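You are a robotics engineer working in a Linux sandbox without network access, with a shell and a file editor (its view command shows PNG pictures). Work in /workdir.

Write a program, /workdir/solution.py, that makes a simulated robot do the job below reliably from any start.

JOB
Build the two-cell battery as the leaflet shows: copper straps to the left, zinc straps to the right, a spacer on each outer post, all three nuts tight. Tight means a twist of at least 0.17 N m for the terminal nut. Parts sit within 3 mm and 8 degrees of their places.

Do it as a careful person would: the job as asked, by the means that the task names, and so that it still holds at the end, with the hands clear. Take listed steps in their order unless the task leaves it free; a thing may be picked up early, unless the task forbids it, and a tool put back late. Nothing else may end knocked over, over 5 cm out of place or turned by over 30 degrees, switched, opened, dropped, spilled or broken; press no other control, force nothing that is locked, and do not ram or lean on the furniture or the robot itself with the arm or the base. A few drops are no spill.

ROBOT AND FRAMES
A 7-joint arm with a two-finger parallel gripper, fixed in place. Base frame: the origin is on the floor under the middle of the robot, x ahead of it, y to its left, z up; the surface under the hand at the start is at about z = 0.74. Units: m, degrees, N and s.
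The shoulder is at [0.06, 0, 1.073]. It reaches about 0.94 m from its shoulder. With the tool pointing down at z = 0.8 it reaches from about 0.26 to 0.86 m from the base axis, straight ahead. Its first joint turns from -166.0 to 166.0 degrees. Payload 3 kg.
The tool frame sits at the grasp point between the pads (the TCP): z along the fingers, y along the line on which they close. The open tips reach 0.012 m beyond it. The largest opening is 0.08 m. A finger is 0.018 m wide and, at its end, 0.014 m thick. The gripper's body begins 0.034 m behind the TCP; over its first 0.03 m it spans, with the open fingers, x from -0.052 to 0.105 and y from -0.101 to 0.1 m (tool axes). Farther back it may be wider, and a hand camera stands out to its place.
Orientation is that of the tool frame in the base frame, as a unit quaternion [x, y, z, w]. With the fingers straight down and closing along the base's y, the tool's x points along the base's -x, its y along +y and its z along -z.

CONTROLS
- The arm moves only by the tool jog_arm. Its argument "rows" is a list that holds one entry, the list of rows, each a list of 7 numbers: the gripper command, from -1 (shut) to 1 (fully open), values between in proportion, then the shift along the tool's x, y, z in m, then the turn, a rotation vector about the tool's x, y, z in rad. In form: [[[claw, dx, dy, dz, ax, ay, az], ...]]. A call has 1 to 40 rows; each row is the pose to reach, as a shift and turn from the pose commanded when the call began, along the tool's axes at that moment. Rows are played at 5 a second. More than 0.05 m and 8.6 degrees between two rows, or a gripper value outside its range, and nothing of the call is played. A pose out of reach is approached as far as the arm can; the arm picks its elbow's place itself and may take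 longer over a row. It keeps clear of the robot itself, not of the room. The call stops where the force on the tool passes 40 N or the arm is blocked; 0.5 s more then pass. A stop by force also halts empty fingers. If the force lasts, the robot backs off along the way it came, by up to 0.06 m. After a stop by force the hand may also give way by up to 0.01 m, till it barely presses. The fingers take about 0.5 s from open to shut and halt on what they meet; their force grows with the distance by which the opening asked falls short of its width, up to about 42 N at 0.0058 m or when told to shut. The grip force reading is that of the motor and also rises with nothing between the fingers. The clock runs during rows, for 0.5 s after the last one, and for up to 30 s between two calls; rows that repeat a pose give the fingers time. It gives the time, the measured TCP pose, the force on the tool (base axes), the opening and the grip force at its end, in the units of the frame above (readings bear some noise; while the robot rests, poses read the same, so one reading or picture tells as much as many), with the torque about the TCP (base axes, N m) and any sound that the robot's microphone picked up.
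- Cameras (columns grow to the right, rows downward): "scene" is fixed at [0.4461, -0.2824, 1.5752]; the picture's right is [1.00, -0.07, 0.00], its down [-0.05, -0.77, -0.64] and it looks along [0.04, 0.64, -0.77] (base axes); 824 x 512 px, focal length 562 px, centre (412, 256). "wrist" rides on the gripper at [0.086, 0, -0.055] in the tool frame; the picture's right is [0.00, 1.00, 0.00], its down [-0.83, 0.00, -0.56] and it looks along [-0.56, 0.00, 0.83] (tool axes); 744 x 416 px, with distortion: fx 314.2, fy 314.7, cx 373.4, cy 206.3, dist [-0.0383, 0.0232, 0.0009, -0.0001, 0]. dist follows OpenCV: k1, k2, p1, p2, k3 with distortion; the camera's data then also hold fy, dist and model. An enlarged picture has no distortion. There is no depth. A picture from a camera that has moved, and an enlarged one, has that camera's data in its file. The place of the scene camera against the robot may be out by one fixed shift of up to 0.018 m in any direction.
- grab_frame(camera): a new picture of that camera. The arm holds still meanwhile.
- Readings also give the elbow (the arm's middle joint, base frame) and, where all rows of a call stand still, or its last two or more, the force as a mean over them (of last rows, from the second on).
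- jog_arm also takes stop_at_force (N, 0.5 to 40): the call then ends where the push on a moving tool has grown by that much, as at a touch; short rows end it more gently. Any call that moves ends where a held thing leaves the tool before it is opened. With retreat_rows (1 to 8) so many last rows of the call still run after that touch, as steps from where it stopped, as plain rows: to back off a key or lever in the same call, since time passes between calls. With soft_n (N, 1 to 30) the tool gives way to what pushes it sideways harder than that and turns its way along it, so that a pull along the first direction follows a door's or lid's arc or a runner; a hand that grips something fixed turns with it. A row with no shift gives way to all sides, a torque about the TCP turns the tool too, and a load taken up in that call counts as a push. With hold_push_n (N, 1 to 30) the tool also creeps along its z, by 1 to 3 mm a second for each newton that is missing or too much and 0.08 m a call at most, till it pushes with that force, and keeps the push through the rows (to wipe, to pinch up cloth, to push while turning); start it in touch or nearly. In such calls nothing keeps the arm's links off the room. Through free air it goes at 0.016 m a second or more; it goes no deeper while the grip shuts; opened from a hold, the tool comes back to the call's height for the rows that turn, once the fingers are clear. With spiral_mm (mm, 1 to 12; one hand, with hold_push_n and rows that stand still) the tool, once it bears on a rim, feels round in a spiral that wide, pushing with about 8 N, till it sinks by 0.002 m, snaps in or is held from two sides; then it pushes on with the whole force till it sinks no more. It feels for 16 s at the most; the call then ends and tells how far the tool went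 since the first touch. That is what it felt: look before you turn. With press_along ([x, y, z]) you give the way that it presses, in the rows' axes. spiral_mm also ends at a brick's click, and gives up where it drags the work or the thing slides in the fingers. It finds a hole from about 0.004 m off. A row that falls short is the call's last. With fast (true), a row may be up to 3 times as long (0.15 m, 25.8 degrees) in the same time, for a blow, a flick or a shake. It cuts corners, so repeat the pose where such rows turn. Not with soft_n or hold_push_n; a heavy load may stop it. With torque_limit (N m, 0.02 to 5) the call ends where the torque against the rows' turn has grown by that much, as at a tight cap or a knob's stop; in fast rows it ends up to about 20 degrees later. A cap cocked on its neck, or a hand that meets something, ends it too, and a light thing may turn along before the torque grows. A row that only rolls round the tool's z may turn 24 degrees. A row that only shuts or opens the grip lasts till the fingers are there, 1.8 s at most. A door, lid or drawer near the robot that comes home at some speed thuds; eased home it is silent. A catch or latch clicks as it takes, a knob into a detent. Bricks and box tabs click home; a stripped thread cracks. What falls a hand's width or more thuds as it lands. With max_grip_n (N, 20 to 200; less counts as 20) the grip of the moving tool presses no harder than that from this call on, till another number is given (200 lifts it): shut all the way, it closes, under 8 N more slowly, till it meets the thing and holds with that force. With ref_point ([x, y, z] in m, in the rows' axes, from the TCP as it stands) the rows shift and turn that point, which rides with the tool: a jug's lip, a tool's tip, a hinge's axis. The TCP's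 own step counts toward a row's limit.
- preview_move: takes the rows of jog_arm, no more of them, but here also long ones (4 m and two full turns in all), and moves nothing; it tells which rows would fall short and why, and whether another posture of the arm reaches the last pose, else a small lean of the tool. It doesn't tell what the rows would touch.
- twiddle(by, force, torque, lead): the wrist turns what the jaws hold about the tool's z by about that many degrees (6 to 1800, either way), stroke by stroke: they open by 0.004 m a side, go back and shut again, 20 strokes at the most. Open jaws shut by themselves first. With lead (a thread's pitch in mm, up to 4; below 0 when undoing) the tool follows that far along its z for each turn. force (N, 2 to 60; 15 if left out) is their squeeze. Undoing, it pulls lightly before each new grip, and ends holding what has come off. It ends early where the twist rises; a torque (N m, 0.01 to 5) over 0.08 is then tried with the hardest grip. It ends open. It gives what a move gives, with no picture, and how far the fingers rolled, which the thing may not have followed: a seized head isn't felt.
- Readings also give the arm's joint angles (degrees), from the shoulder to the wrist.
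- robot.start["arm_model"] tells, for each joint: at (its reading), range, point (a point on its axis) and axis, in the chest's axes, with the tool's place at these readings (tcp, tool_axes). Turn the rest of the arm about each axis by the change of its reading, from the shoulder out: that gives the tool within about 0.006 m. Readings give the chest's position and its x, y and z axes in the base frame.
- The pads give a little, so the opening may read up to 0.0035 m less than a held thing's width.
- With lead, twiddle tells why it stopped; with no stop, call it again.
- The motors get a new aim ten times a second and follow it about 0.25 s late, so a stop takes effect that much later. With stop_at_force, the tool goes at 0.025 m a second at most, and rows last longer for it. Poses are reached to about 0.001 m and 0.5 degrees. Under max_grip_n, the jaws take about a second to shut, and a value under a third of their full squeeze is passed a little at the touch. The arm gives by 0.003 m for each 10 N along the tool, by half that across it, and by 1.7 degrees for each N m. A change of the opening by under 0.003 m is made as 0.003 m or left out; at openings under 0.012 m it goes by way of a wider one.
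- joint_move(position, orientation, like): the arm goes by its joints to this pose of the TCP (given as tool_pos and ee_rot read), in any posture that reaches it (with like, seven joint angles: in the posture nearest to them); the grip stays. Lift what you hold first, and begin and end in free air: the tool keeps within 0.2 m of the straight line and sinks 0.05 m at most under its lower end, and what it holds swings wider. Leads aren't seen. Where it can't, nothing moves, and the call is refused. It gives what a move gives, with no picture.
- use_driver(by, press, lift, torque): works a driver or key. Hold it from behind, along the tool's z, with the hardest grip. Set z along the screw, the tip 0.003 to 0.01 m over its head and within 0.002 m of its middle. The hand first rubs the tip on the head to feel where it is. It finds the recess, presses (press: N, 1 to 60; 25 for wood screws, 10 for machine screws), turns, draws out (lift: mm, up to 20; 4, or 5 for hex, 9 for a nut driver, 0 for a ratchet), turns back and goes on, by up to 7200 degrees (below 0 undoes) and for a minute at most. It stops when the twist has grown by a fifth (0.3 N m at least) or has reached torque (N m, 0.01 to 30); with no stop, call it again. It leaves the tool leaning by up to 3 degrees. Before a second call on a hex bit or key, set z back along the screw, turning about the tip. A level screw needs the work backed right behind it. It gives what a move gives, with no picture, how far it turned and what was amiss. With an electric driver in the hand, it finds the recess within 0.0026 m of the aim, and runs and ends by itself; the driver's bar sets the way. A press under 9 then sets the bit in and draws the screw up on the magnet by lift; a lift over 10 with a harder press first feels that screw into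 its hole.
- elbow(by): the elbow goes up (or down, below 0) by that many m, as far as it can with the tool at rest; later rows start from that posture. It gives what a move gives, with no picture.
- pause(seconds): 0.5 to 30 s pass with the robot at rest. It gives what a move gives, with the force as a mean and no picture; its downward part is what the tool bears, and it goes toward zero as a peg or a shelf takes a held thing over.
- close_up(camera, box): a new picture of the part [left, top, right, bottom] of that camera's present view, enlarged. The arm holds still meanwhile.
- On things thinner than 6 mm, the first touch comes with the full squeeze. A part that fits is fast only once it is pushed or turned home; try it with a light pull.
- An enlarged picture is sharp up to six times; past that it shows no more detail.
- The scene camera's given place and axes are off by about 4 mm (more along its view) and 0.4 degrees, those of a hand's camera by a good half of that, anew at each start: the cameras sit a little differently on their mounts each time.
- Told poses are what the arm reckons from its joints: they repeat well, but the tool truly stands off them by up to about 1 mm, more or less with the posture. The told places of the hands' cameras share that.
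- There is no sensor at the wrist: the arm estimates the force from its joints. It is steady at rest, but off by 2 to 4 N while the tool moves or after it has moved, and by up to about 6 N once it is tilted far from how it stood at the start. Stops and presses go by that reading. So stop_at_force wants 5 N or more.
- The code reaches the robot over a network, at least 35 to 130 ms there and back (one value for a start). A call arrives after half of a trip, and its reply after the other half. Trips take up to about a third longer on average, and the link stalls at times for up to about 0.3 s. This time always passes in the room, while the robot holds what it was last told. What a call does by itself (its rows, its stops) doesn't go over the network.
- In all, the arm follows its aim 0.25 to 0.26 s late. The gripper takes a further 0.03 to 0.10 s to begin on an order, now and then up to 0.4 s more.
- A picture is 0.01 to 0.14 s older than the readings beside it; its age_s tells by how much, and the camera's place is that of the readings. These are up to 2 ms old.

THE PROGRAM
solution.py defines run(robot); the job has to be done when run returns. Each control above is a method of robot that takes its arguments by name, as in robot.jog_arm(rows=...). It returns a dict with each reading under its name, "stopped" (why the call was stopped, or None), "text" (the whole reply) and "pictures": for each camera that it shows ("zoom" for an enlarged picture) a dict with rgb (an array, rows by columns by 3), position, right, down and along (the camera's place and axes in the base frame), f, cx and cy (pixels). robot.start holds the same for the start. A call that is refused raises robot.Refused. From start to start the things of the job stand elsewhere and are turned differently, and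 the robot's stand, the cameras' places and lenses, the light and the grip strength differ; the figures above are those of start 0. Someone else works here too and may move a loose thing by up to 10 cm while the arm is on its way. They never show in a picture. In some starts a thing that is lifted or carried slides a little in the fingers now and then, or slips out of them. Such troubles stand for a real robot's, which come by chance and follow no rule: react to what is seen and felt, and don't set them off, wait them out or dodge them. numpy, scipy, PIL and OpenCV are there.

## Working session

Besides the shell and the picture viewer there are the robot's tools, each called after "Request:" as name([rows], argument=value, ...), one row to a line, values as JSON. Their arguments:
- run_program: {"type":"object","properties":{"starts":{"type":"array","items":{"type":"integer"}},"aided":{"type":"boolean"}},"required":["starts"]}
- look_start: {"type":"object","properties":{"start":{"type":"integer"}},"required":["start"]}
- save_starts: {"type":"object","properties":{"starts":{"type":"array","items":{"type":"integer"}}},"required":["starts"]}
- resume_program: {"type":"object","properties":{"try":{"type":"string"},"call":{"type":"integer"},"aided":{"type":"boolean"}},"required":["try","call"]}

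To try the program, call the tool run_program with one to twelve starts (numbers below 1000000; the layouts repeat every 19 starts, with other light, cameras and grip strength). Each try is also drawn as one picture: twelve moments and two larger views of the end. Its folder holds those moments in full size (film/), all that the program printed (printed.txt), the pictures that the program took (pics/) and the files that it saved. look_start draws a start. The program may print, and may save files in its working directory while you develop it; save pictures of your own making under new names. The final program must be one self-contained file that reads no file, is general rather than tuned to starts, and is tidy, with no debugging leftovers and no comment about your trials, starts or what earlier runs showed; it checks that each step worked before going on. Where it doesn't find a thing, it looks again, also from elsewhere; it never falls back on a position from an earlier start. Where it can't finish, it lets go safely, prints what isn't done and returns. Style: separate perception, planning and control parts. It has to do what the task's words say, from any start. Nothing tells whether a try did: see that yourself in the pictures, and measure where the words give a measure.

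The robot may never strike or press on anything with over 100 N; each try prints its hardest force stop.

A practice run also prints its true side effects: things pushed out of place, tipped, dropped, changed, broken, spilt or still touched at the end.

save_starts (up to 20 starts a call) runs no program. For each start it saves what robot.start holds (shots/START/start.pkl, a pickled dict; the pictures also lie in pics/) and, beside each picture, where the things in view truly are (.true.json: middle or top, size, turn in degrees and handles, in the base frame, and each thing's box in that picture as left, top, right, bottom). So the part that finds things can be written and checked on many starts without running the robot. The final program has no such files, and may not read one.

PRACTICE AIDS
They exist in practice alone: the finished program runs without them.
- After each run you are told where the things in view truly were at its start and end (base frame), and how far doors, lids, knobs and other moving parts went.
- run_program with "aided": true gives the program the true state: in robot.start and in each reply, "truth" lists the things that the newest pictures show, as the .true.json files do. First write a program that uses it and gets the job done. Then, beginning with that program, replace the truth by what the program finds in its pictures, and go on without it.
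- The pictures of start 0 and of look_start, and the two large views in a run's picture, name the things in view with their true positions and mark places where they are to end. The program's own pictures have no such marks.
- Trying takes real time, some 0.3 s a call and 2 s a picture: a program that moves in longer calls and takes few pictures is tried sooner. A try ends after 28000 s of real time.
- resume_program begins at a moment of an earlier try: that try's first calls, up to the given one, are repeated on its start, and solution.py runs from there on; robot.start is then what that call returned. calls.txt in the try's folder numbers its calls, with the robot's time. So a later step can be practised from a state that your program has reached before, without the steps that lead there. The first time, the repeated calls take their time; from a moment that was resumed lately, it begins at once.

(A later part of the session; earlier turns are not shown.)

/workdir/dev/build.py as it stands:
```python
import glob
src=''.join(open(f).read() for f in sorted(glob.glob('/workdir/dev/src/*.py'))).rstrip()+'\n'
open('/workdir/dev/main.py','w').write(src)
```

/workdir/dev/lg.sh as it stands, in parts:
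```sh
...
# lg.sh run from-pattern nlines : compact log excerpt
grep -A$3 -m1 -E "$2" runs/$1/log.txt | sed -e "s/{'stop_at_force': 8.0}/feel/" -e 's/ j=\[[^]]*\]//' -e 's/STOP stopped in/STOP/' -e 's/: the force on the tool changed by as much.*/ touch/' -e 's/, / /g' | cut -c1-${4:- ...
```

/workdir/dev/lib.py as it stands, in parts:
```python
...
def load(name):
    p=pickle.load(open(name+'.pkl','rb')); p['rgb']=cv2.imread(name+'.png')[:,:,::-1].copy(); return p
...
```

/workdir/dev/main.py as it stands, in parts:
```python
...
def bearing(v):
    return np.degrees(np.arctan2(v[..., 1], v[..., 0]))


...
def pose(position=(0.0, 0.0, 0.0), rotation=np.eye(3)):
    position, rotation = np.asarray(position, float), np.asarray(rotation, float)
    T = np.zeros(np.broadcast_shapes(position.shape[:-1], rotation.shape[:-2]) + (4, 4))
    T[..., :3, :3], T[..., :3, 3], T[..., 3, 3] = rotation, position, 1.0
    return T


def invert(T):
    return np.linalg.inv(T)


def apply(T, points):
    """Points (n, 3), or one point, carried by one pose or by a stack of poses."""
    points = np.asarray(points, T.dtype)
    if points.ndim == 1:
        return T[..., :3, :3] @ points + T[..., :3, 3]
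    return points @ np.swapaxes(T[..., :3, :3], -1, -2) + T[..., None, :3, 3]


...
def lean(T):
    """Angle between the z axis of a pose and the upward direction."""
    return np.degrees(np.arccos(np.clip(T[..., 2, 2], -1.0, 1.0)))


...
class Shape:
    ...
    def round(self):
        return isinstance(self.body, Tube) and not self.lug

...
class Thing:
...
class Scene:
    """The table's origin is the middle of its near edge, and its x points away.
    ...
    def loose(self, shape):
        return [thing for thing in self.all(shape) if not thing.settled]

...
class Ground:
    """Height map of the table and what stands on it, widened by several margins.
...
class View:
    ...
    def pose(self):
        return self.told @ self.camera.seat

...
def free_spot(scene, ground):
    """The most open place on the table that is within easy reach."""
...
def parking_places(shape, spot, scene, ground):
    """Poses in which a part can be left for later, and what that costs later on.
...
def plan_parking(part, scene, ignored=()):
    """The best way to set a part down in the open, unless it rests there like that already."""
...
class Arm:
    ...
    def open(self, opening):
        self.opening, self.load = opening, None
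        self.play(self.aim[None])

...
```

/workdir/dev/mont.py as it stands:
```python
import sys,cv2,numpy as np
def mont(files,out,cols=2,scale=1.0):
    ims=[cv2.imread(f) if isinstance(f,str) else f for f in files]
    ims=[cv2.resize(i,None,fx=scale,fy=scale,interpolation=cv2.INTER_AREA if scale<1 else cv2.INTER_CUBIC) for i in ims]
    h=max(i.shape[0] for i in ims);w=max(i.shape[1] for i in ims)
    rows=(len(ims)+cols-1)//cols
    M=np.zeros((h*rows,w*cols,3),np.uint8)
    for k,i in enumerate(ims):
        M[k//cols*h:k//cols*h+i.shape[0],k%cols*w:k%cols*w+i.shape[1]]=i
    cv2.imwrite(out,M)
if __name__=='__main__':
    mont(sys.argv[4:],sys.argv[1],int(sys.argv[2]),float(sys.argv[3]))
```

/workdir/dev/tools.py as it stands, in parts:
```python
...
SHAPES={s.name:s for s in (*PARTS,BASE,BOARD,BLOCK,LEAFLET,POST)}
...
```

View /workdir/runs/029_start152/film.png

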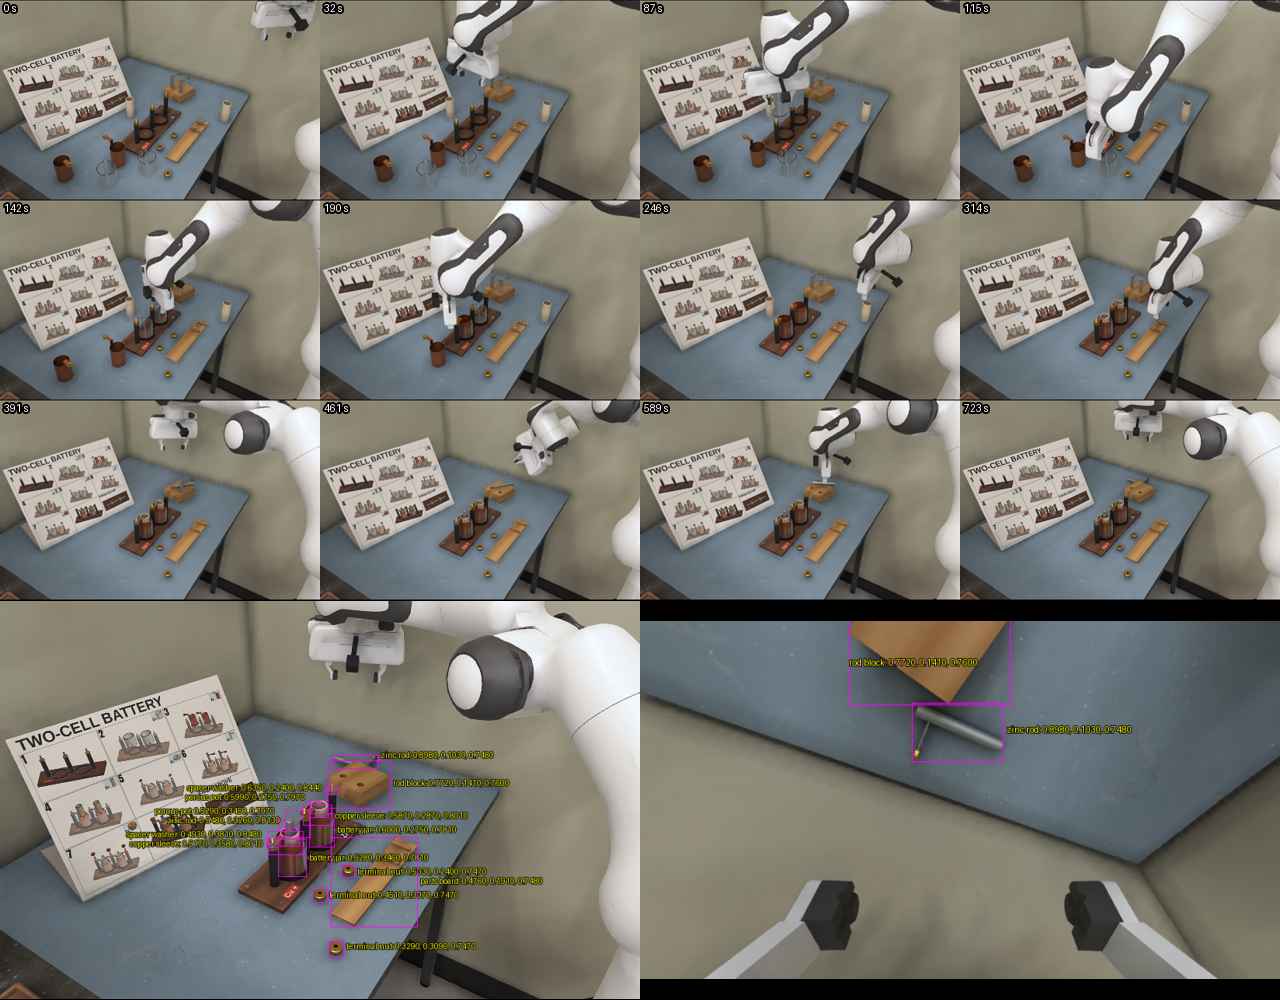

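```bash
cd /workdir; sed -n 195,312p runs/029_start167/log.txt | sed -e "s/{'stop_at_force': 8.0}/feel/" -e 's/ j=\[[^]]*\]//' | cut -c1-200; ls runs/029_start167/*.pkl | grep scene | head -30; cat dev/pl.py dev/show.py dev/tools.py
```

```text
INJECT at 0.122
!! left porous pot: the part slipped out of the fingers
#123 jog n=1  t=348 p=[0.6265, 0.0834, 0.9648] F=[0.9, 1.1, -0.1] M=-0.15 g=0 w=0.0100  
#124 jog n=10 feel t=350 p=[0.6267, 0.083, 0.9945] F=[1.2, 0.3, -0.2] M=-0.21 g=0 w=0.0100  
#125 jog n=15  t=354 p=[0.6132, 0.0886, 0.98] F=[0.6, 0.0, -0.8] M=-0.11 g=0 w=0.0796  
#126 look v031 f=311
#127 jog n=16  t=358 p=[0.6213, 0.0699, 0.979] F=[-0.4, -0.3, -0.1] M=0.00 g=0 w=0.0796  
#128 look v032 f=311
  locate rod block q0.91 s1.27 moved [0.6 0.5 -0.1] rot [0.  0.  0.1] lean 0.1 TRUTH d=[0.1 -0.5 0.0] tilt 0
  locate parts board q0.85 s0.98 moved [0.4 0.9 -0.2] rot [ 0.   0.  -0.2] lean 0.1 TRUTH d=[0.4 -0.1 -0.2] tilt 0
  locate porous pot q0.87 s0.14 moved [0.4 0.5 -0.7] rot [ 0.2 -0.1 -0. ] lean 0.0 TRUTH d=[-0.0 -0.1 0.5] tilt 0
  locate zinc rod q0.79 s0.76 moved [0.6 0.3 0.1] rot [ 0.1 -0.1 -0.7] lean 0.0 TRUTH d=[0.1 -0.8 0.6] tilt 0 dyaw -1.1
  locate zinc rod q0.78 s0.72 moved [0.8 0.4 -0.3] rot [ 0.  -0.2 -0.2] lean 0.0 TRUTH d=[0.6 -1.3 0.2] tilt 0 dyaw -0.8
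  locate nut q0.86 s0.88 moved [-0.0 1.9 -0.9] rot [-0. -0. -0.] lean 0.0 TRUTH d=[0.2 0.3 -0.4] tilt 0
  locate nut q0.77 s1.70 moved [0.2 1.2 0.8] rot [0.1 0.  0. ] lean 0.0 TRUTH d=[0.3 -1.1 0.7] tilt 0
  locate nut q0.87 s0.90 moved [0.3 1.4 -0.2] rot [-0. -0. -0.] lean 0.0 TRUTH d=[0.0 0.3 -0.2] tilt 0
  locate spacer q0.85 s0.99 moved [0.1 0.3 -0.1] rot [-0.  0. -0.] lean 0.0 TRUTH d=[0.1 -1.2 0.6] tilt 0
  locate spacer q0.85 s1.72 moved [-0.0 0.6 0.6] rot [0. 0. 0.] lean 0.0 TRUTH d=[-0.3 -1.1 1.2] tilt 0
  search porous pot anyhow q0.75 s2.0 [0.739 0.11  0.757] l89 TRUTH d=[0.2 -0.3 0.5] tilt 90 | q0.75 s2.0 [0.739 0.11  0.757] l89 TRUTH d=[0.2 -0.3 0.5] tilt 90 | q0.52 s1.2 [0.526 0.271 0.782] l115 T
== left porous pot direct cost 1.3 depth 0.0105 off 0.0000 tilt 0/0 roll 11/93 r 0.74 at [0.677 0.414 0.741]  [real 514 cpu 82 s 411 MB]
#129 jog n=18  t=369 p=[0.6781, 0.4148, 0.8806] F=[1.8, 0.0, -1.4] M=0.04 g=0 w=0.0796  
#130 look v033 f=775
  locate porous pot q0.90 s1.00 moved [-0.0 -0.1 -0.1] rot [ 0.3 -0.2 -0. ] lean 0.2 TRUTH d=[-0.5 -0.7 1.1] tilt 0
  locate porous pot q0.95 s0.85 moved [-0.0 0.0 -1.4] rot [-0. -0.  0.] lean 179.9 TRUTH d=[-0.5 -0.7 -0.3] tilt 0
#131 jog n=3  t=371 p=[0.6774, 0.4139, 0.8799] F=[1.4, 0.7, -1.1] M=-0.02 g=0 w=0.0546  
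#132 jog n=14 feel t=374 p=[0.6775, 0.4144, 0.8253] F=[0.9, -0.1, 1.1] M=0.11 g=0 w=0.0436  
#133 jog n=1 {'max_grip_n': 22.0} t=376 p=[0.6774, 0.4145, 0.8251] F=[0.8, 0.1, 1.1] M=0.11 g=20 w=0.0328  
#134 jog n=26  t=382 p=[0.5281, 0.4144, 0.964] F=[1.1, -0.2, 0.8] M=-0.13 g=20 w=0.0328  
#135 look v034 f=534
  locate_held porous pot q0.81 s0.77 moved [-0.7 0.0 -0.2] rot [ 0.1  0.2 -0. ] lean 0.4 TRUTH d=[-0.3 -0.5 0.8] tilt 0
#136 jog n=2  t=383 p=[0.5295, 0.4149, 0.964] F=[1.6, -0.4, 0.3] M=-0.18 g=20 w=0.0328  
#137 jog n=2  t=384 p=[0.5296, 0.4149, 0.965] F=[2.2, -0.2, -0.1] M=-0.16 g=20 w=0.0328  
#138 jog n=28 feel t=390 p=[0.529, 0.4142, 0.8434] F=[1.2, -1.1, -0.5] M=0.17 g=20 w=0.0328  
#139 jog n=2  t=391 p=[0.5291, 0.4142, 0.8435] F=[1.4, -1.1, -0.6] M=0.17 g=20 w=0.0328  
#140 jog n=2  t=392 p=[0.5295, 0.4152, 0.8434] F=[1.0, -1.0, -0.8] M=0.08 g=20 w=0.0328  
#141 jog n=6 feel t=394 p=[0.5299, 0.4151, 0.8414] F=[0.2, -0.8, -0.7] M=0.06 g=20 w=0.0328  
#142 jog n=1  t=395 p=[0.53, 0.4151, 0.8414] F=[0.2, -1.0, -0.3] M=0.06 g=0 w=0.0437  
#143 jog n=10 feel t=398 p=[0.5298, 0.4147, 0.8706] F=[1.1, -0.3, -1.6] M=-0.22 g=0 w=0.0437  
#144 jog n=4  t=400 p=[0.5297, 0.4146, 0.8962] F=[-0.4, 0.0, -0.7] M=-0.11 g=0 w=0.0797  
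#145 look v035 f=773
  locate porous pot q0.86 s0.81 moved [0.1 -0.6 0.5] rot [ 0.1 -0.  -0. ] lean 0.1 TRUTH d=[-0.2 -0.6 1.0] tilt 0
  locate porous pot q0.95 s0.52 moved [0.0 -0.1 -1.3] rot [-0.  -0.1 -0. ] lean 179.9 TRUTH d=[-0.1 -0.7 -0.3] tilt 0
  SITS left porous pot [-0.4 -0.4 0.5] lean 0.1 yaw 0.0
  SITS left porous pot [-0.4 -0.4 0.5] lean 0.1 yaw 0.0
== right porous pot direct cost 9.5 depth 0.0075 off 0.0012 tilt 51/38 roll 186/87 r 0.60 at [0.739 0.11  0.757]  [real 569 cpu 85 s 411 MB]
#146 jog n=22  t=410 p=[0.6143, 0.0789, 0.7944] F=[2.2, 1.3, -0.9] M=0.20 g=0 w=0.0797  
#147 look v036 f=576
  locate porous pot q0.67 s1.00 moved [0.1 0.4 -0.7] rot [ 0.1 -0.2  0. ] lean 88.6 TRUTH d=[0.2 0.1 -0.2] tilt 90
  locate porous pot q0.90 s0.81 moved [0.4 0.1 0.2] rot [ 0.  -1.9 -0. ] lean 89.5 TRUTH d=[0.6 0.1 -0.1] tilt 90
#148 jog n=3  t=412 p=[0.6143, 0.0789, 0.7939] F=[2.5, 1.3, -1.8] M=0.10 g=0 w=0.0551  
#149 jog n=14 feel t=415 p=[0.6546, 0.0883, 0.7591] F=[0.9, -0.5, -0.6] M=0.01 g=0 w=0.0451  
#150 jog n=1 {'max_grip_n': 22.0} t=416 p=[0.6545, 0.0886, 0.7591] F=[0.9, -0.5, -0.5] M=0.01 g=20 w=0.0330  
#151 jog n=31  t=423 p=[0.6004, 0.3437, 0.9674] F=[2.5, -1.0, -1.1] M=-0.02 g=20 w=0.0330  
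#152 look v037 f=427
  locate_held porous pot q0.81 s0.60 moved [-0.1 -1.4 0.0] rot [ 0.4  1.2 -0.5] lean 1.2 TRUTH d=[-0.4 -1.6 0.4] tilt 179
#153 jog n=2  t=425 p=[0.6002, 0.3436, 0.9674] F=[1.8, 0.2, -1.5] M=0.03 g=20 w=0.0330  
#154 jog n=28 feel t=431 p=[0.601, 0.3435, 0.8467] F=[2.0, -1.1, 0.4] M=0.08 g=20 w=0.0330  
#155 jog n=2  t=432 p=[0.6006, 0.3431, 0.8465] F=[1.4, -0.1, 0.2] M=-0.02 g=20 w=0.0330  
#156 jog n=2  t=433 p=[0.6, 0.3434, 0.8463] F=[1.2, -0.4, 0.3] M=-0.07 g=20 w=0.0330  
#157 jog n=6 feel t=435 p=[0.6001, 0.3436, 0.8435] F=[0.7, -1.1, 0.7] M=0.03 g=20 w=0.0330  
#158 jog n=1  t=436 p=[0.6001, 0.3436, 0.8436] F=[0.7, -1.1, 1.1] M=0.03 g=0 w=0.0439  
#159 jog n=10 feel t=438 p=[0.6092, 0.3276, 0.8667] F=[0.7, 0.4, -0.2] M=-0.20 g=0 w=0.0439  
#160 jog n=4  t=440 p=[0.6174, 0.3138, 0.8858] F=[1.8, 1.0, -0.4] M=0.02 g=0 w=0.0800  
#161 look v038 f=570
  locate porous pot q0.58 s0.67 moved [4.9 -9.3 1.5] rot [-0.1 -0.1  0. ] lean 0.2 TRUTH d=[5.3 -10.2 1.9] tilt 180
  locate porous pot q0.56 s0.50 moved [-0.7 -3.3 0.6] rot [ 1.  -1.3 -0. ] lean 178.5 TRUTH d=[4.6 -13.5 2.6] tilt 180
  NOT SEATED right porous pot [-3.0 -10.0 1.5] lean 0.2 yaw 0.0
  NOT SEATED right porous pot [-3.0 -10.0 1.5] lean 0.2 yaw 0.0
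== right porous pot direct cost 1.3 depth 0.0105 off 0.0000 tilt 0/0 roll 88/102 r 0.64 at [0.604 0.335 0.757]  [real 618 cpu 87 s 411 MB]
#162 jog n=14  t=445 p=[0.6043, 0.3346, 0.8974] F=[1.2, 0.2, -0.5] M=-0.18 g=0 w=0.0800  
#163 look v039 f=771
  locate porous pot q0.41 s0.80 moved [-5.6 9.6 -0.8] rot [ 0.2  0.2 -0. ] lean 0.1 TRUTH d=[-0.3 -0.6 1.1] tilt 180
  locate porous pot q0.87 s0.51 moved [0.3 -0.2 -2.0] rot [-0.4 -1.4  0. ] lean 178.5 TRUTH d=[-0.1 -0.8 -0.9] tilt 180
== right porous pot STAGE porous pot 179>180 cost 38.2 depth 0.0990 off 0.0000 tilt 1/0 roll 100/41 r 0.64 at [0.598 0.345 0.838]  [real 625 cpu 90 s 411 MB]
#164 jog n=5  t=449 p=[0.5974, 0.3459, 0.8968] F=[0.6, 0.1, 0.1] M=0.06 g=0 w=0.0800  
#165 look v040 f=784
  locate porous pot q0.87 s0.54 moved [0.3 0.0 -0.8] rot [-0.1  0.  -0. ] lean 178.5 TRUTH d=[0.3 -0.8 -1.6] tilt 180
  locate porous pot q0.42 s0.83 moved [-0.5 0.5 1.7] rot [ 0.4 -1.4  0. ] lean 0.0 TRUTH d=[-0.2 -0.3 0.1] tilt 180
#166 jog n=3  t=451 p=[0.5978, 0.3459, 0.8954] F=[1.2, -0.9, -0.4] M=0.09 g=0 w=0.0550  
#167 jog n=14 feel t=454 p=[0.5983, 0.3444, 0.8409] F=[0.2, 0.2, -0.2] M=-0.12 g=0 w=0.0439  
#168 jog n=1 {'max_grip_n': 22.0} t=456 p=[0.5982, 0.3446, 0.8411] F=[1.1, 0.5, 0.1] M=-0.06 g=20 w=0.0328  
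#169 jog n=26  t=462 p=[0.6725, 0.0459, 0.9671] F=[-0.1, 0.4, -0.6] M=-0.13 g=19 w=0.0326  
#170 look v041 f=546
  locate_held porous pot q0.89 s0.67 moved [1.0 -0.6 0.7] rot [-0.6  1.3  1.3] lean 178.5 TRUTH d=[-0.5 -0.7 -0.7] tilt 179
#171 jog n=2  t=463 p=[0.6724, 0.0476, 0.9667] F=[1.0, 0.6, -0.5] M=0.04 g=20 w=0.0326  
#172 jog n=2  t=464 p=[0.6729, 0.0473, 0.9664] F=[0.7, -0.3, -1.1] M=-0.10 g=19 w=0.0326  
#173 jog n=30 feel t=471 p=[0.6726, 0.047, 0.8324] F=[0.2, -1.0, -0.8] M=0.02 g=19 w=0.0326  
#174 jog n=16 feel t=474 p=[0.6725, 0.0472, 0.8248] F=[0.1, -1.1, 0.9] M=-0.01 g=19 w=0.0326 STOP stopped in row 14: the force on the tool changed by as much as was asked; the commanded pose now lies 
#175 jog n=1  t=475 p=[0.6725, 0.0472, 0.8248] F=[0.3, -0.9, 0.5] M=0.00 g=0 w=0.0436  
#176 jog n=10 feel t=478 p=[0.6727, 0.0468, 0.8547] F=[0.2, -0.5, -1.6] M=-0.24 g=0 w=0.0436  
#177 jog n=4  t=479 p=[0.6738, 0.0471, 0.8797] F=[-0.2, 0.5, -0.3] M=-0.21 g=0 w=0.0796  
#178 look v042 f=784
  locate porous pot q0.92 s0.85 moved [0.2 -1.5 -1.9] rot [-0.  0.  0.] lean 180.0 TRUTH d=[0.8 -2.3 -1.4] tilt 179
  locate porous pot q0.53 s1.00 moved [-0.1 -0.1 1.8] rot [ 0. -0. -0.] lean 0.0 TRUTH d=[0.7 -2.4 0.4] tilt 179
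#179 jog n=15  t=489 p=[0.6839, 0.0451, 0.8923] F=[0.4, 0.5, 0.4] M=-0.16 g=0 w=0.0796  
#180 look v043 f=1022
  locate porous pot q0.95 s0.85 moved [0.0 -0.1 -0.1] rot [-0. -0. -0.] lean 180.0 TRUTH d=[0.8 -2.4 -1.5] tilt 179
  locate porous pot q0.47 s1.00 moved [-0.0 0.0 1.6] rot [-0. -0.  0.] lean 0.0 TRUTH d=[0.7 -2.4 0.1] tilt 179
== right porous pot PUSH [0.673 0.045 0.821] lean 180
#181 jog n=18  t=501 p=[0.6514, 0.0078, 0.8465] F=[0.3, -0.2, -1.6] M=0.03 g=0 w=0.0796  
#182 jog n=1 {'max_grip_n': 22.0} t=504 p=[0.6514, 0.0077, 0.8466] F=[0.3, -0.3, -1.6] M=0.03 g=31 w=0.0000  
#183 jog n=15 feel t=508 p=[0.6519, 0.0086, 0.7913] F=[-0.3, -0.6, -0.3] M=0.09 g=30 w=0.0000  
#184 jog n=29 feel t=514 p=[0.6775, 0.0521, 0.791] F=[-0.5, 0.4, -0.2] M=0.02 g=30 w=0.0000  
#185 jog n=10 feel t=517 p=[0.6732, 0.0462, 0.8212] F=[-0.3, 0.1, 0.5] M=-0.23 g=30 w=0.0000  
#186 jog n=23  t=522 p=[0.6602, 0.051, 0.9802] F=[0.4, 0.7, 0.1] M=-0.15 g=0 w=0.0798  
#187 look v044 f=311
#188 jog n=17  t=527 p=[0.6663, 0.0317, 0.9796] F=[0.3, -0.3, 0.2] M=-0.16 g=0 w=0.0798  
#189 look v045 f=311
  locate rod block q0.95 s1.35 moved [0.1 0.4 -0.2] rot [-0.   0.1  0.1] lean 0.0 TRUTH d=[0.2 -0.2 -0.2] tilt 0
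  locate parts board q0.91 s0.79 moved [0.1 0.6 -0.2] rot [-0.   0.   0.1] lean 0.0 TRUTH d=[0.5 0.5 -0.3] tilt 0
  locate zinc rod q0.83 s0.75 moved [-0.3 0.2 -0.1] rot [-0.   0.   0.3] lean 0.0 TRUTH d=[-0.1 -0.5 0.5] tilt 0 dyaw -0.7
  locate zinc rod q0.83 s0.24 moved [-0.4 0.3 0.2] rot [0.  0.  0.2] lean 0.0 TRUTH d=[0.2 -0.9 0.4] tilt 0 dyaw -0.6
  locate nut q0.88 s0.89 moved [0.1 0.2 0.2] rot [-0. -0. -0.] lean 0.0 TRUTH d=[0.3 0.5 -0.2] tilt 0
  locate nut q0.89 s0.85 moved [-0.5 1.4 -1.2] rot [-0. -0.  0.] lean 0.0 TRUTH d=[-0.3 0.3 -0.5] tilt 0
  locate nut q0.00 s0.00 moved [0.0 0.0 0.2] rot [0. 0. 0.] lean 0.0 TRUTH d=[0.0 0.3 0.0] tilt 0
  locate spacer q0.87 s0.98 moved [0.1 1.0 -0.1] rot [0. 0. 0.] lean 0.0 TRUTH d=[0.2 -0.2 0.5] tilt 0
  locate spacer q0.98 s0.14 moved [-0.1 1.7 0.7] rot [19.3 11.1  0.1] lean 22.2 TRUTH d=[-0.4 0.5 1.9] tilt 0
  locate porous pot q0.22 s1.71 moved [3.0 -1.3 3.5] rot [ 2.5 -2.1  0. ] lean 176.7 TRUTH d=[-14.2 -31.7 2.0] tilt 180
runs/029_start167/scene.pkl
runs/029_start167/scene_100.pkl
runs/029_start167/scene_116.pkl
runs/029_start167/scene_128.pkl
runs/029_start167/scene_145.pkl
runs/029_start167/scene_161.pkl
runs/029_start167/scene_163.pkl
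runs/029_start167/scene_178.pkl
runs/029_start167/scene_204.pkl
runs/029_start167/scene_244.pkl
runs/029_start167/scene_272.pkl
runs/029_start167/scene_28.pkl
runs/029_start167/scene_298.pkl
runs/029_start167/scene_337.pkl
runs/029_start167/scene_377.pkl
runs/029_start167/scene_405.pkl
runs/029_start167/scene_430.pkl
runs/029_start167/scene_455.pkl
runs/029_start167/scene_48.pkl
runs/029_start167/scene_496.pkl
runs/029_start167/scene_523.pkl
runs/029_start167/scene_549.pkl
runs/029_start167/scene_70.pkl
runs/029_start167/scene_87.pkl
import sys,glob,json,re
d='/workdir/runs/'+sys.argv[1]
calls={int(l.split()[0]):l.split() for l in open(d+'/calls.txt') if l.split() and l.split()[0].isdigit()}
out=[]
for f in sorted(glob.glob(d+'/pics/*_zoom.json')):
    n=int(f.split('/')[-1].split('_')[0]); j=json.load(open(f))
    out.append('%d%s'%(n,'W' if j['f']<340 else ''))
print(' '.join(out)); print('twiddles',[n for n,c in calls.items() if c[-1]=='twiddle'])
# show.py run view... : pictures with the fits drawn in
import sys; sys.path.insert(0,'/workdir/dev')
from tools import *
d='/workdir/runs/'+sys.argv[1]; ims=[]
for n in sys.argv[2:]:
    plain=n.endswith('p'); n='v%03d'%int(n.rstrip('p')); v=rv(d,n)
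    ims.append(overlay(v,[] if plain else [(f['shape'],f['pose'],f['others']) for f in fits_of(d,n)]))
sheet(ims)
import sys,pickle,cv2,numpy as np,glob,time
sys.path.insert(0,'/workdir/dev')
import build
import main as M
from main import *
from mont import mont
np.set_printoptions(precision=4,suppress=True,linewidth=160)
def fingers_of(T,w):
    out=[]
    for s in(1,-1):
        for lo,hi in(((-.0095,0,-.008),(.0095,.0145,.0125)),):
            out.append(apply(T,grid([lo[0],hi[0]],s*(w/2+np.array([lo[1],hi[1]])),[lo[2],hi[2]])))
        out.append(apply(T,np.r_[grid([-.0105,.0105],s*(w/2+np.array([.005,.017])),[-.004]),grid([-.012,.012],s*(w/2+np.array([.008,.030])),[-.035])]))
    return out
def lv(name,cam):
    p=pickle.load(open(name+'.pkl','rb')); p['rgb']=cv2.imread(name+'.png')[:,:,::-1].copy()
    T=pose(p['tp'],p['tR']); v=View(p,cam,fingers_of(T,p['w'])); v.truth=p['truth']; v.tool=T; v.w=p['w']; return v
def draw(v,items,mask=True,gain=1.0):
    im=np.clip(v.rgb[:,:,::-1]*gain,0,255).astype(np.uint8).copy()
    if mask:
        cs,_=cv2.findContours(np.isfinite(v.cover).astype(np.uint8),0,1); cv2.drawContours(im,cs,-1,(255,0,255),1)
    for shape,T in items:
        P,t,_=visible_edges(shape,T,v,())
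        for u,w in v.project(P)[0]: cv2.circle(im,(int(round(u)),int(round(w))),0 if v.f<400 else 1,(0,255,0),-1)
    return im
NAMES={'battery jar':JAR,'copper sleeve':SLEEVE,'porous pot':POT,'zinc rod':ROD,'spacer washer':SPACER,'terminal nut':NUT,'parts board':BOARD,'rod block':BLOCK}
def true_pose(t):
    s=NAMES[t['name']]; c=np.array(t['centre']); y=t['yaw']; c[2]=t['foot_top_z'][0]
    if s is SLEEVE: c=c+.01725*heading(y); y+=180
    if s is ROD: c=c-.026*heading(y)
    return s,pose(c,turn(UP,y))
BASES={1:(.492,.451,-45),14:(.494,.523,-45),9:(.564,.379,-45),7:(.344,-.458,-135)}
KEY={'jar':'battery jar','sleeve':'copper sleeve','pot':'porous pot','rod':'zinc rod','washer':'spacer washer','nut':'terminal nut'}
def centre_truth(v,name):
    return min((t for t in v.truth if t['name']==name),key=lambda t:np.linalg.norm(v.project(np.array(t['centre']))[0]-[v.width/2,v.height/2]))
def calibrated(s,pre='cal'):
    cam=Camera(); x,y,a=BASES[s]; B=pose([x,y,.74],turn(UP,a))
    vs=[lv(f'/workdir/runs/009_start{s}/{pre}{k}',cam) for k in range(3)]
    for _ in range(2): B=calibrate(cam,B,vs)
    return cam,B,vs
def load_scene(d):
    sc=pickle.load(open(d+'/scene.pkl','rb')); S={s.name:s for s in (*PARTS,BASE,BOARD,BLOCK,LEAFLET)}
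    scene=Scene(sc['table'],sc['size'],[Thing(S[n],T) for n,T in sc['things']])
    cam=Camera(); cam.seat=sc['seat']; cam.cast=sc['cast']
    return scene,cam
def all_truth(d,n=10):
    tr={}
    for f in sorted(glob.glob(d+'/v*.pkl'))[:n]:
        for t in pickle.load(open(f,'rb'))['truth'] or []:
            tr[(t['name'],tuple(np.round(t['centre'],2)))]=t
    return list(tr.values())
SHAPES={s.name:s for s in (*PARTS,BASE,BOARD,BLOCK,LEAFLET,POST)}
def rv(d,name):
    p=pickle.load(open(f'{d}/{name}.pkl','rb')); cam=Camera(); cam.seat=p['seat']; cam.cast=p['cast']
    p['rgb']=cv2.imread(f'{d}/{name}.png')[:,:,::-1].copy(); T=pose(p['tp'],p['tR'])
    corners=[grid(*zip(np.add(b.low,-.0007),np.add(b.high,.0007))) for b in fingers(p['w'],p['w'])]
    v=View(p,cam,[apply(T,c) for c in corners]); v.truth=p['truth']; v.tool=T; v.w=p['w']; v.name=name; return v
def fits_of(d,name):
    return [dict(kind=k,shape=SHAPES[s],guess=g,pose=T,q=q,seen=se,others=[(SHAPES[n],P) for n,P in o]) for k,s,vs,g,T,q,se,o in pickle.load(open(d+'/fits.pkl','rb')) if name in vs]
def overlay(v,items,scale=2,gain=1.0,size=(760,560)):
    k=min(size[0]/v.width,size[1]/v.height)
    im=cv2.resize(np.clip(v.rgb[:,:,::-1]*gain,0,255).astype(np.uint8),None,fx=k,fy=k,interpolation=cv2.INTER_CUBIC)
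    for it,col in zip(items,[(0,255,0),(255,255,0),(0,0,255),(255,0,255)]*9):
        P,t,_=visible_edges(it[0],it[1],v,it[2] if len(it)>2 else ())
        for u,w in (v.project(P)[0]+.5)*k-.5: cv2.circle(im,(int(round(u)),int(round(w))),1,col,-1)
    cv2.putText(im,v.name,(5,18),0,.6,(255,255,255),1)
    out=np.zeros((size[1],size[0],3),np.uint8); out[:im.shape[0],:im.shape[1]]=im[:size[1],:size[0]]; return out
def sheet(ims,cols=2,out='/tmp/m.png'):
    ims=ims+[np.zeros_like(ims[0])]*(-len(ims)%cols)
    cv2.imwrite(out,np.vstack([np.hstack(ims[k:k+cols]) for k in range(0,len(ims),cols)]))
```

```bash
cd /workdir; ls runs/029_start152/scene*; cat > /tmp/dbg.py <<'E'
import sys; sys.path.insert(0,'/workdir/dev')
from tools import *
def scene_of(f):
    sc=pickle.load(open('/workdir/runs/'+f,'rb'))
    return Scene(sc['table'],sc['size'],[Thing(SHAPES[n],T,s) for (n,T),s in zip(sc['things'],sc['settled'])],sc['sockets'])
if __name__=='__main__':
  sc=scene_of(sys.argv[1]); shape=SHAPES[sys.argv[2]]
  print(sc.table[:3,3],bearing(sc.table[:3,0]),sc.table_size)
  for part in sc.loose(shape):
    print(part.pose.round(3))
    g=Ground(sc,[part]); spot=free_spot(sc,g); print('spot',spot,apply(invert(sc.table),spot))
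    places,costs=parking_places(shape,spot,sc,g)
    for l in np.unique(lean(places).round()):
        m=lean(places).round()==l; print(l,costs[m].round(0))
    t=plan_parking(part,sc); print(t.cost, None if t.target is None else lean(t.target))
E
python /tmp/dbg.py 029_start167/scene_178.pkl "porous pot"
```

```text
runs/029_start152/scene.pkl
runs/029_start152/scene_105.pkl
runs/029_start152/scene_120.pkl
runs/029_start152/scene_137.pkl
runs/029_start152/scene_154.pkl
runs/029_start152/scene_167.pkl
runs/029_start152/scene_185.pkl
runs/029_start152/scene_198.pkl
runs/029_start152/scene_211.pkl
runs/029_start152/scene_38.pkl
runs/029_start152/scene_53.pkl
runs/029_start152/scene_69.pkl
runs/029_start152/scene_90.pkl
[0.3895 0.202  0.    ] 45.00000000000001 [0.7262 0.9207]
[[ 0.843  0.538  0.     0.673]
 [ 0.538 -0.843  0.     0.045]
 [ 0.     0.    -1.     0.821]
 [ 0.     0.     0.     1.   ]]
spot [0.6726 0.0462 0.74  ] [ 0.09   -0.3104  0.74  ]
0.0 [6. 6. 6. 6. 6. 6. 6. 6. 6. 6. 6. 6. 6. 6. 6. 6. 6. 6. 6. 6. 6. 6. 6. 6.]
12.0 [10. 10. 10. 10. 10. 10. 10. 10. 10. 10. 10. 10. 10. 10. 10. 10. 10. 10. 10. 10. 10. 10. 10. 10. 10. 10. 10. 10. 10. 10. 10. 10. 10. 10. 10. 10. 10. 10. 10.
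 10. 10. 10. 10. 10. 10. 10. 10. 10.]
90.0 [inf inf inf inf 20. inf 22. 22. 21. 20. 20. 20. 20. 21. inf inf inf inf inf inf inf inf inf inf 20. 21. inf inf inf inf inf inf inf inf inf inf inf inf inf
 inf 20. inf 22. 22. 21. 20. 20. 20.]
180.0 [36. 36. 36. 36. 36. 36. 36. 36. 36. 36. 36. 36. 36. 36. 36. 36. 36. 36. 36. 36. 36. 36. 36. 36.]
inf None
```

```bash
cd /workdir; python /tmp/dbg.py 029_start152/scene_185.pkl "zinc rod"; python /tmp/dbg.py 029_start152/scene_198.pkl "zinc rod"; sed -n 225,283p runs/029_start152/log.txt | grep -v "jog\|locate \(nut\|parts\|rod b\|spacer\)" | cut -c1-180
```

```text
[0.3857 0.1357 0.    ] 45.00000762939453 [0.7227 0.9242]
[[ 0.649  0.759  0.055  0.782]
 [ 0.038  0.039 -0.999  0.168]
 [-0.76   0.65  -0.004  0.789]
 [ 0.     0.     0.     1.   ]]
spot [0.2287 0.4201 0.74  ] [0.09   0.3121 0.74  ]
0.0 [6. 6. 6. 6. 6. 6. 6. 6. 6. 6. 6. 6. 6. 6. 6. 6. 6. 6. 6. 6. 6. 6. 6. 6.]
90.0 [20. 20. 20. 20. inf inf inf inf inf inf inf inf inf inf inf inf inf inf inf inf inf 22. 20. 20. 20. 20. 20. 20. inf inf inf inf inf inf inf inf inf inf inf
 inf inf inf inf inf inf 22. 20. 20.]
16.53789241994554 0.0
[0.3857 0.1357 0.    ] 45.00000762939453 [0.7227 0.9242]
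[[ 0.646  0.748  0.15   0.775]
 [ 0.098  0.114 -0.989  0.171]
 [-0.757  0.654 -0.     0.788]
 [ 0.     0.     0.     1.   ]]
spot [0.2287 0.4201 0.74  ] [0.09   0.3121 0.74  ]
0.0 [6. 6. 6. 6. 6. 6. 6. 6. 6. 6. 6. 6. 6. 6. 6. 6. 6. 6. 6. 6. 6. 6. 6. 6.]
90.0 [20. 20. 20. 20. inf inf inf inf inf inf inf inf inf inf inf inf inf inf inf inf inf 22. 20. 20. 20. 20. 20. 20. inf inf inf inf inf inf inf inf inf inf inf
 inf inf inf inf inf inf 22. 20. 20.]
inf None
#156 look v038 f=630
  locate zinc rod q0.87 s0.84 moved [0.3 -0.7 0.4] rot [-0.1 -0.1 -0. ] lean 0.1 TRUTH d=[0.3 -0.2 0.9] tilt 0 dyaw 0.4
INJECT at 0.118
!! left zinc rod: the part slipped out of the fingers
#165 look v039 f=311
#167 look v040 f=311
  locate zinc rod q0.40 s1.66 moved [-0.4 -5.3 -0.3] rot [ 0.1 -0.2  2. ] lean 0.3 TRUTH d=[8.4 1.9 1.3] tilt 4 dyaw 20.4
  search zinc rod anyhow q0.78 s1.6 [0.737 0.148 0.746] l4 TRUTH d=[0.0 0.8 1.3] tilt 4 dyaw 0.0 | q0.78 s1.6 [0.738 0.148 0.746] l3 TRUTH d=[0.1 0.8 1.2] tilt 4 dyaw 0.0 | q0.66 s
== left zinc rod direct cost 0.2 depth 0.0180 off 0.0000 tilt 4/0 roll 92/99 r 0.69 at [0.737 0.148 0.746]  [real 613 cpu 73 s 360 MB]
#169 look v041 f=629
  locate zinc rod q0.88 s0.85 moved [-0.3 0.1 -0.8] rot [-0.3  0.9 -0. ] lean 4.2 TRUTH d=[-0.3 0.9 0.1] tilt 4 dyaw 0.0
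#174 look v042 f=469
  locate_held zinc rod q0.86 s0.69 moved [1.4 -0.4 1.1] rot [ 0.2 -0.2  0.1] lean 0.3 TRUTH d=[0.2 -0.1 0.9] tilt 0 dyaw 0.1
#178 look v043 f=438
  locate_held zinc rod q0.87 s0.63 moved [-0.8 0.5 -0.3] rot [-0.1  0.3 -0. ] lean 0.4 TRUTH d=[0.3 0.6 0.3] tilt 1 dyaw 0.1
  fit_shape post q0.73 s0.28 moved [0.5 -0.3 -0.2] rot [-0. -0.  0.] lean 0.1 
#185 look v044 f=625
  locate zinc rod q0.88 s0.73 moved [0.8 -1.0 0.6] rot [ 0.  -0.1 -0.1] lean 0.1 TRUTH d=[-0.0 0.7 0.2] tilt 1 dyaw 0.0
  SITS left zinc rod [1.4 -0.1 0.6] lean 0.1 yaw -0.1
  SITS left zinc rod [1.4 -0.1 0.6] lean 0.1 yaw -0.1
== right zinc rod STAGE zinc rod 90>0 cost 16.5 depth 0.0080 off 0.0016 tilt 47/52 roll -81/51 r 0.73 at [0.782 0.168 0.789]  [real 665 cpu 76 s 360 MB]
#188 look v045 f=502
  locate zinc rod q0.71 s0.61 moved [-0.2 -0.2 -1.8] rot [ 0.   0.2 -0.4] lean 90.4 TRUTH d=[-0.6 0.0 -0.0] tilt 90 dyaw 0.6
INJECT at 0.078
!! right zinc rod: the part slipped out of the fingers
```

```bash
cd /workdir; cat dev/cover.py; cat /tmp/nom.py; cat dev/slips.py | head -40
```

```text
"""Offline: random fallen poses, planned to the seat with perfect execution."""
import sys; sys.path.insert(0,'/workdir/dev')
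from tools import *
import copy,collections
cv2.setNumThreads(1)
DIRS=[d for d in sorted(glob.glob('/workdir/runs/01[0347]_*')) if glob.glob(d+'/scene.pkl')]
def stage(d,index):
    scene,_=load_scene(d); base=scene.all(BASE)[0]; base.settled=True; seats=leaflet_steps()
    for seat in seats[:index]:
        c=[t for t in scene.all(seat.shape) if not t.settled]
        if not c: return None
        t=min(c,key=lambda t:span(t.pose[:3,3],SHOULDER))
        if t.shape is ROD: scene.sockets.append(t.pose)
        t.pose=base.pose@seat.pose; t.settled=True
    c=[t for t in scene.all(seats[index].shape) if not t.settled]
    if not c: return None
    for t in c[1:]: t.settled=True
    return scene,base,seats[index],c[0]
def fall(scene,part,rng):
    sh=part.shape; g=Ground(scene,[part]); p0=part.pose[:3,3].copy()
    if sh is ROD: scene.sockets.append(part.pose.copy())
    depth,half=scene.table_size/[1,2]
    def ok(T):
        c=apply(invert(scene.table),apply(T,sh.middle))
        P=apply(T,sh.skin[::3]); h=g.height(P); h=np.where(h>1.5,TABLE_Z,h)
        return .01<c[0]<depth-.01 and abs(c[1])<half-.01 and (P[:,2]-h).min()>-.0015
    for _ in range(300):
        u=rng.random()
        st=lying_stances(sh)[rng.integers(2)]
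        if sh is NUT and u<.6 or sh is JAR and u<.15: st=turn(EY,180.)
        if sh is SPACER: st=np.eye(3)
        spot=np.r_[p0[:2]+rng.normal(size=2)*.05,TABLE_Z]
        if sh in(NUT,SPACER): spot[2]=min(g.height(spot),TABLE_Z+.013)
        T=resting_on(spot,sh,st[None])[rng.integers(24)]
        if not ok(T): continue
        if sh.round and abs(lean(T)-90)<5 and rng.random()<.6:
            d=np.cross(UP,T[:3,2])*rng.choice([-1,1])
            for k in range(60):
                if not ok(shifted(T,d*.002)): break
                T=shifted(T,d*.002)
            c=apply(invert(scene.table),apply(T,sh.middle))
            if not(.013<c[0]<depth-.013 and abs(c[1])<half-.013): continue
        part.pose=T; return True
def solve(scene,base,seat):
    out=[]
    for k in range(10):
        t=plan_step(seat,base.pose,scene) or plan_step(seat,base.pose,scene,True)
        if t is None:
            part=scene.loose(seat.shape)[0]; st=plan_push(part,scene)
            if st is None or out.count('push')>=4: return out+['NONE'],False
            out.append('push'); d=unit((st[1]-st[0])[:3,3])
            part.pose=shifted(part.pose,d*PUSH); continue
        out.append('%s%s%.0f>%.0f(%.0f)'%('' if t.part.shape is seat.shape else t.part.shape.name+' ','S' if t.seat else 'p',lean(t.part.pose),lean(t.target),t.cost))
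        g=Ground(scene,[t.part]); a=t.part.pose@t.grip; b=shifted(t.target,UP*(CARRY_Z-apply(t.target,t.part.shape.hull)[:,2].min()))@t.grip
        home=pose(apply(scene.table,(.2,0,1.0)),hand_rotation(azimuth(apply(scene.table,(.2,0,1.0)))))
        if route(home,backed_off(a),scene) is None: return out+['NOROUTE1'],False
        if route(a,b,replace(scene,things=[x for x in scene.things if x is not t.part]),apply(invert(t.grip),t.part.shape.hull)) is None: return out+['NOROUTE2'],False
        if t.seat: return out,True
        t.part.pose=upright(t.target,np.zeros(3)) if lean(t.target)<20 else t.target
    return out+['LOOP'],False
def case(index,seed):
    rng=np.random.default_rng(seed*100+index)
    while True:
        d=DIRS[rng.integers(len(DIRS))]; s=stage(d,index)
        if s and fall(s[0],s[3],rng): return d,*s
if __name__=='__main__':
    n=int(sys.argv[1])
    for index in map(int,sys.argv[2:]):
        good=0
        for seed in range(n):
            d,scene,base,seat,part=case(index,seed); t0=time.time()
            at=apply(invert(scene.table),apply(part.pose,part.shape.middle))
            out,ok=solve(scene,base,seat); good+=ok
            print(index,seed,d[-7:],seat.name,at[:2].round(2),' '.join(out),'%.0fs'%(time.time()-t0),flush=True)
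        print('==',seat.name,good,'/',n)
"""Offline: nominal plans and routes for all saved scenes."""
import sys; sys.path.insert(0,'/workdir/dev')
from cover import *
seen=set()
for d in sorted(glob.glob('/workdir/runs/0[12]*_start*'),reverse=True):
    L=int(d.split('start')[-1])%19
    if L in seen or not glob.glob(d+'/scene.pkl') or L%2!=int(sys.argv[1]): continue
    seen.add(L); scene,_=load_scene(d); base=scene.all(BASE)[0]; base.settled=True; out=[]
    if len(scene.things)<17: seen.discard(L); continue
    tool=pose(apply(scene.table,(.2,0,1.0)),hand_rotation(azimuth(apply(scene.table,(.2,0,1.0)))))
    for seat in leaflet_steps():
        for _ in range(4):
            t=plan_step(seat,base.pose,scene) or plan_step(seat,base.pose,scene,True)
            if t is None: out.append(seat.name+':NONE'); break
            a=t.part.pose@t.grip; b=shifted(t.target,UP*(CARRY_Z-apply(t.target,t.part.shape.hull)[:,2].min()))@t.grip
            if route(tool,backed_off(a),scene) is None: out.append('NOROUTE1')
            scene.take(t.part)
            if route(a,b,scene,apply(invert(t.grip),t.part.shape.hull)) is None: out.append('NOROUTE2')
            scene.things.append(Thing(t.part.shape,shifted(t.target,-seat.early*UP*(t.seat is seat)),t.seat is seat)); tool=backed_off(t.target@t.grip)
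            out.append('%s%.1f'%('' if t.seat else '*'+t.part.shape.name[:3],t.cost))
            if t.seat: break
    print('L%d'%L,' '.join(out),flush=True)
import sys,re,glob,pickle,numpy as np
for d in sorted(glob.glob('/workdir/runs/01[0-9]_*')+glob.glob('/workdir/runs/0[2-9]*_*')):
    if len(sys.argv)>1 and not any(a in d for a in sys.argv[1:]): continue
    try: L=open(d+'/log.txt').read().split('\n')
    except: continue
    plan=None; shut=None
    for i,l in enumerate(L):
        if l.startswith('== '): plan=l
        if 'max_grip_n' in l: shut=l
        if 'left the tool' in l and l.startswith('#'):
            P=lambda s:np.array(eval(re.search(r'p=(\[.*?\])',s).group(1)))
            name=re.match(r'== \w+ (.*?) (direct|STAGE)',plan).group(1)
            at=np.array([float(x) for x in re.search(r'at \[(.*?)\]',plan).group(1).split()])
            TN={'jar':'battery jar','spacer':'spacer washer','nut':'terminal nut'}.get(name,name)
            pre=next(re.search(r'look (v\d+)',x).group(1) for x in L[i::-1] if ' look ' in x)
            vs=[re.search(r'look (v\d+)',x).group(1) for x in L[i:] if ' look ' in x][:2]
            tr=lambda v:[t for t in pickle.load(open(f'{d}/{v}.pkl','rb'))['truth'] or [] if t['name']==TN]
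            t0=min(tr(pre),key=lambda t:np.linalg.norm(at-t['centre']),default=None)
            c=[t for v in vs for t in tr(v)]
            t=min(c,key=lambda t:np.linalg.norm(at-t['centre']),default=None)
            print(d[-11:],'%-13s'%name,(re.search(r'depth.*?roll',plan) or [''])[0][:-4],(re.search(r' g=\d+',shut) or [''])[0],'rise %.0f side %.0f'%(1000*(P(l)-P(shut))[2],1000*np.linalg.norm((P(l)-P(shut))[:2])),re.search(r'row \d+',l).group(0),re.search(r'w=[\d.]+',l).group(0),'->',t and t0 and ('moved %.0f tilt %s'%(1000*np.linalg.norm((np.array(t['centre'])-t0['centre'])[:2]),t['tilt'])), 'heard' in l and re.search(r"'heard': '(.*?)'",l).group(1) or '')
```

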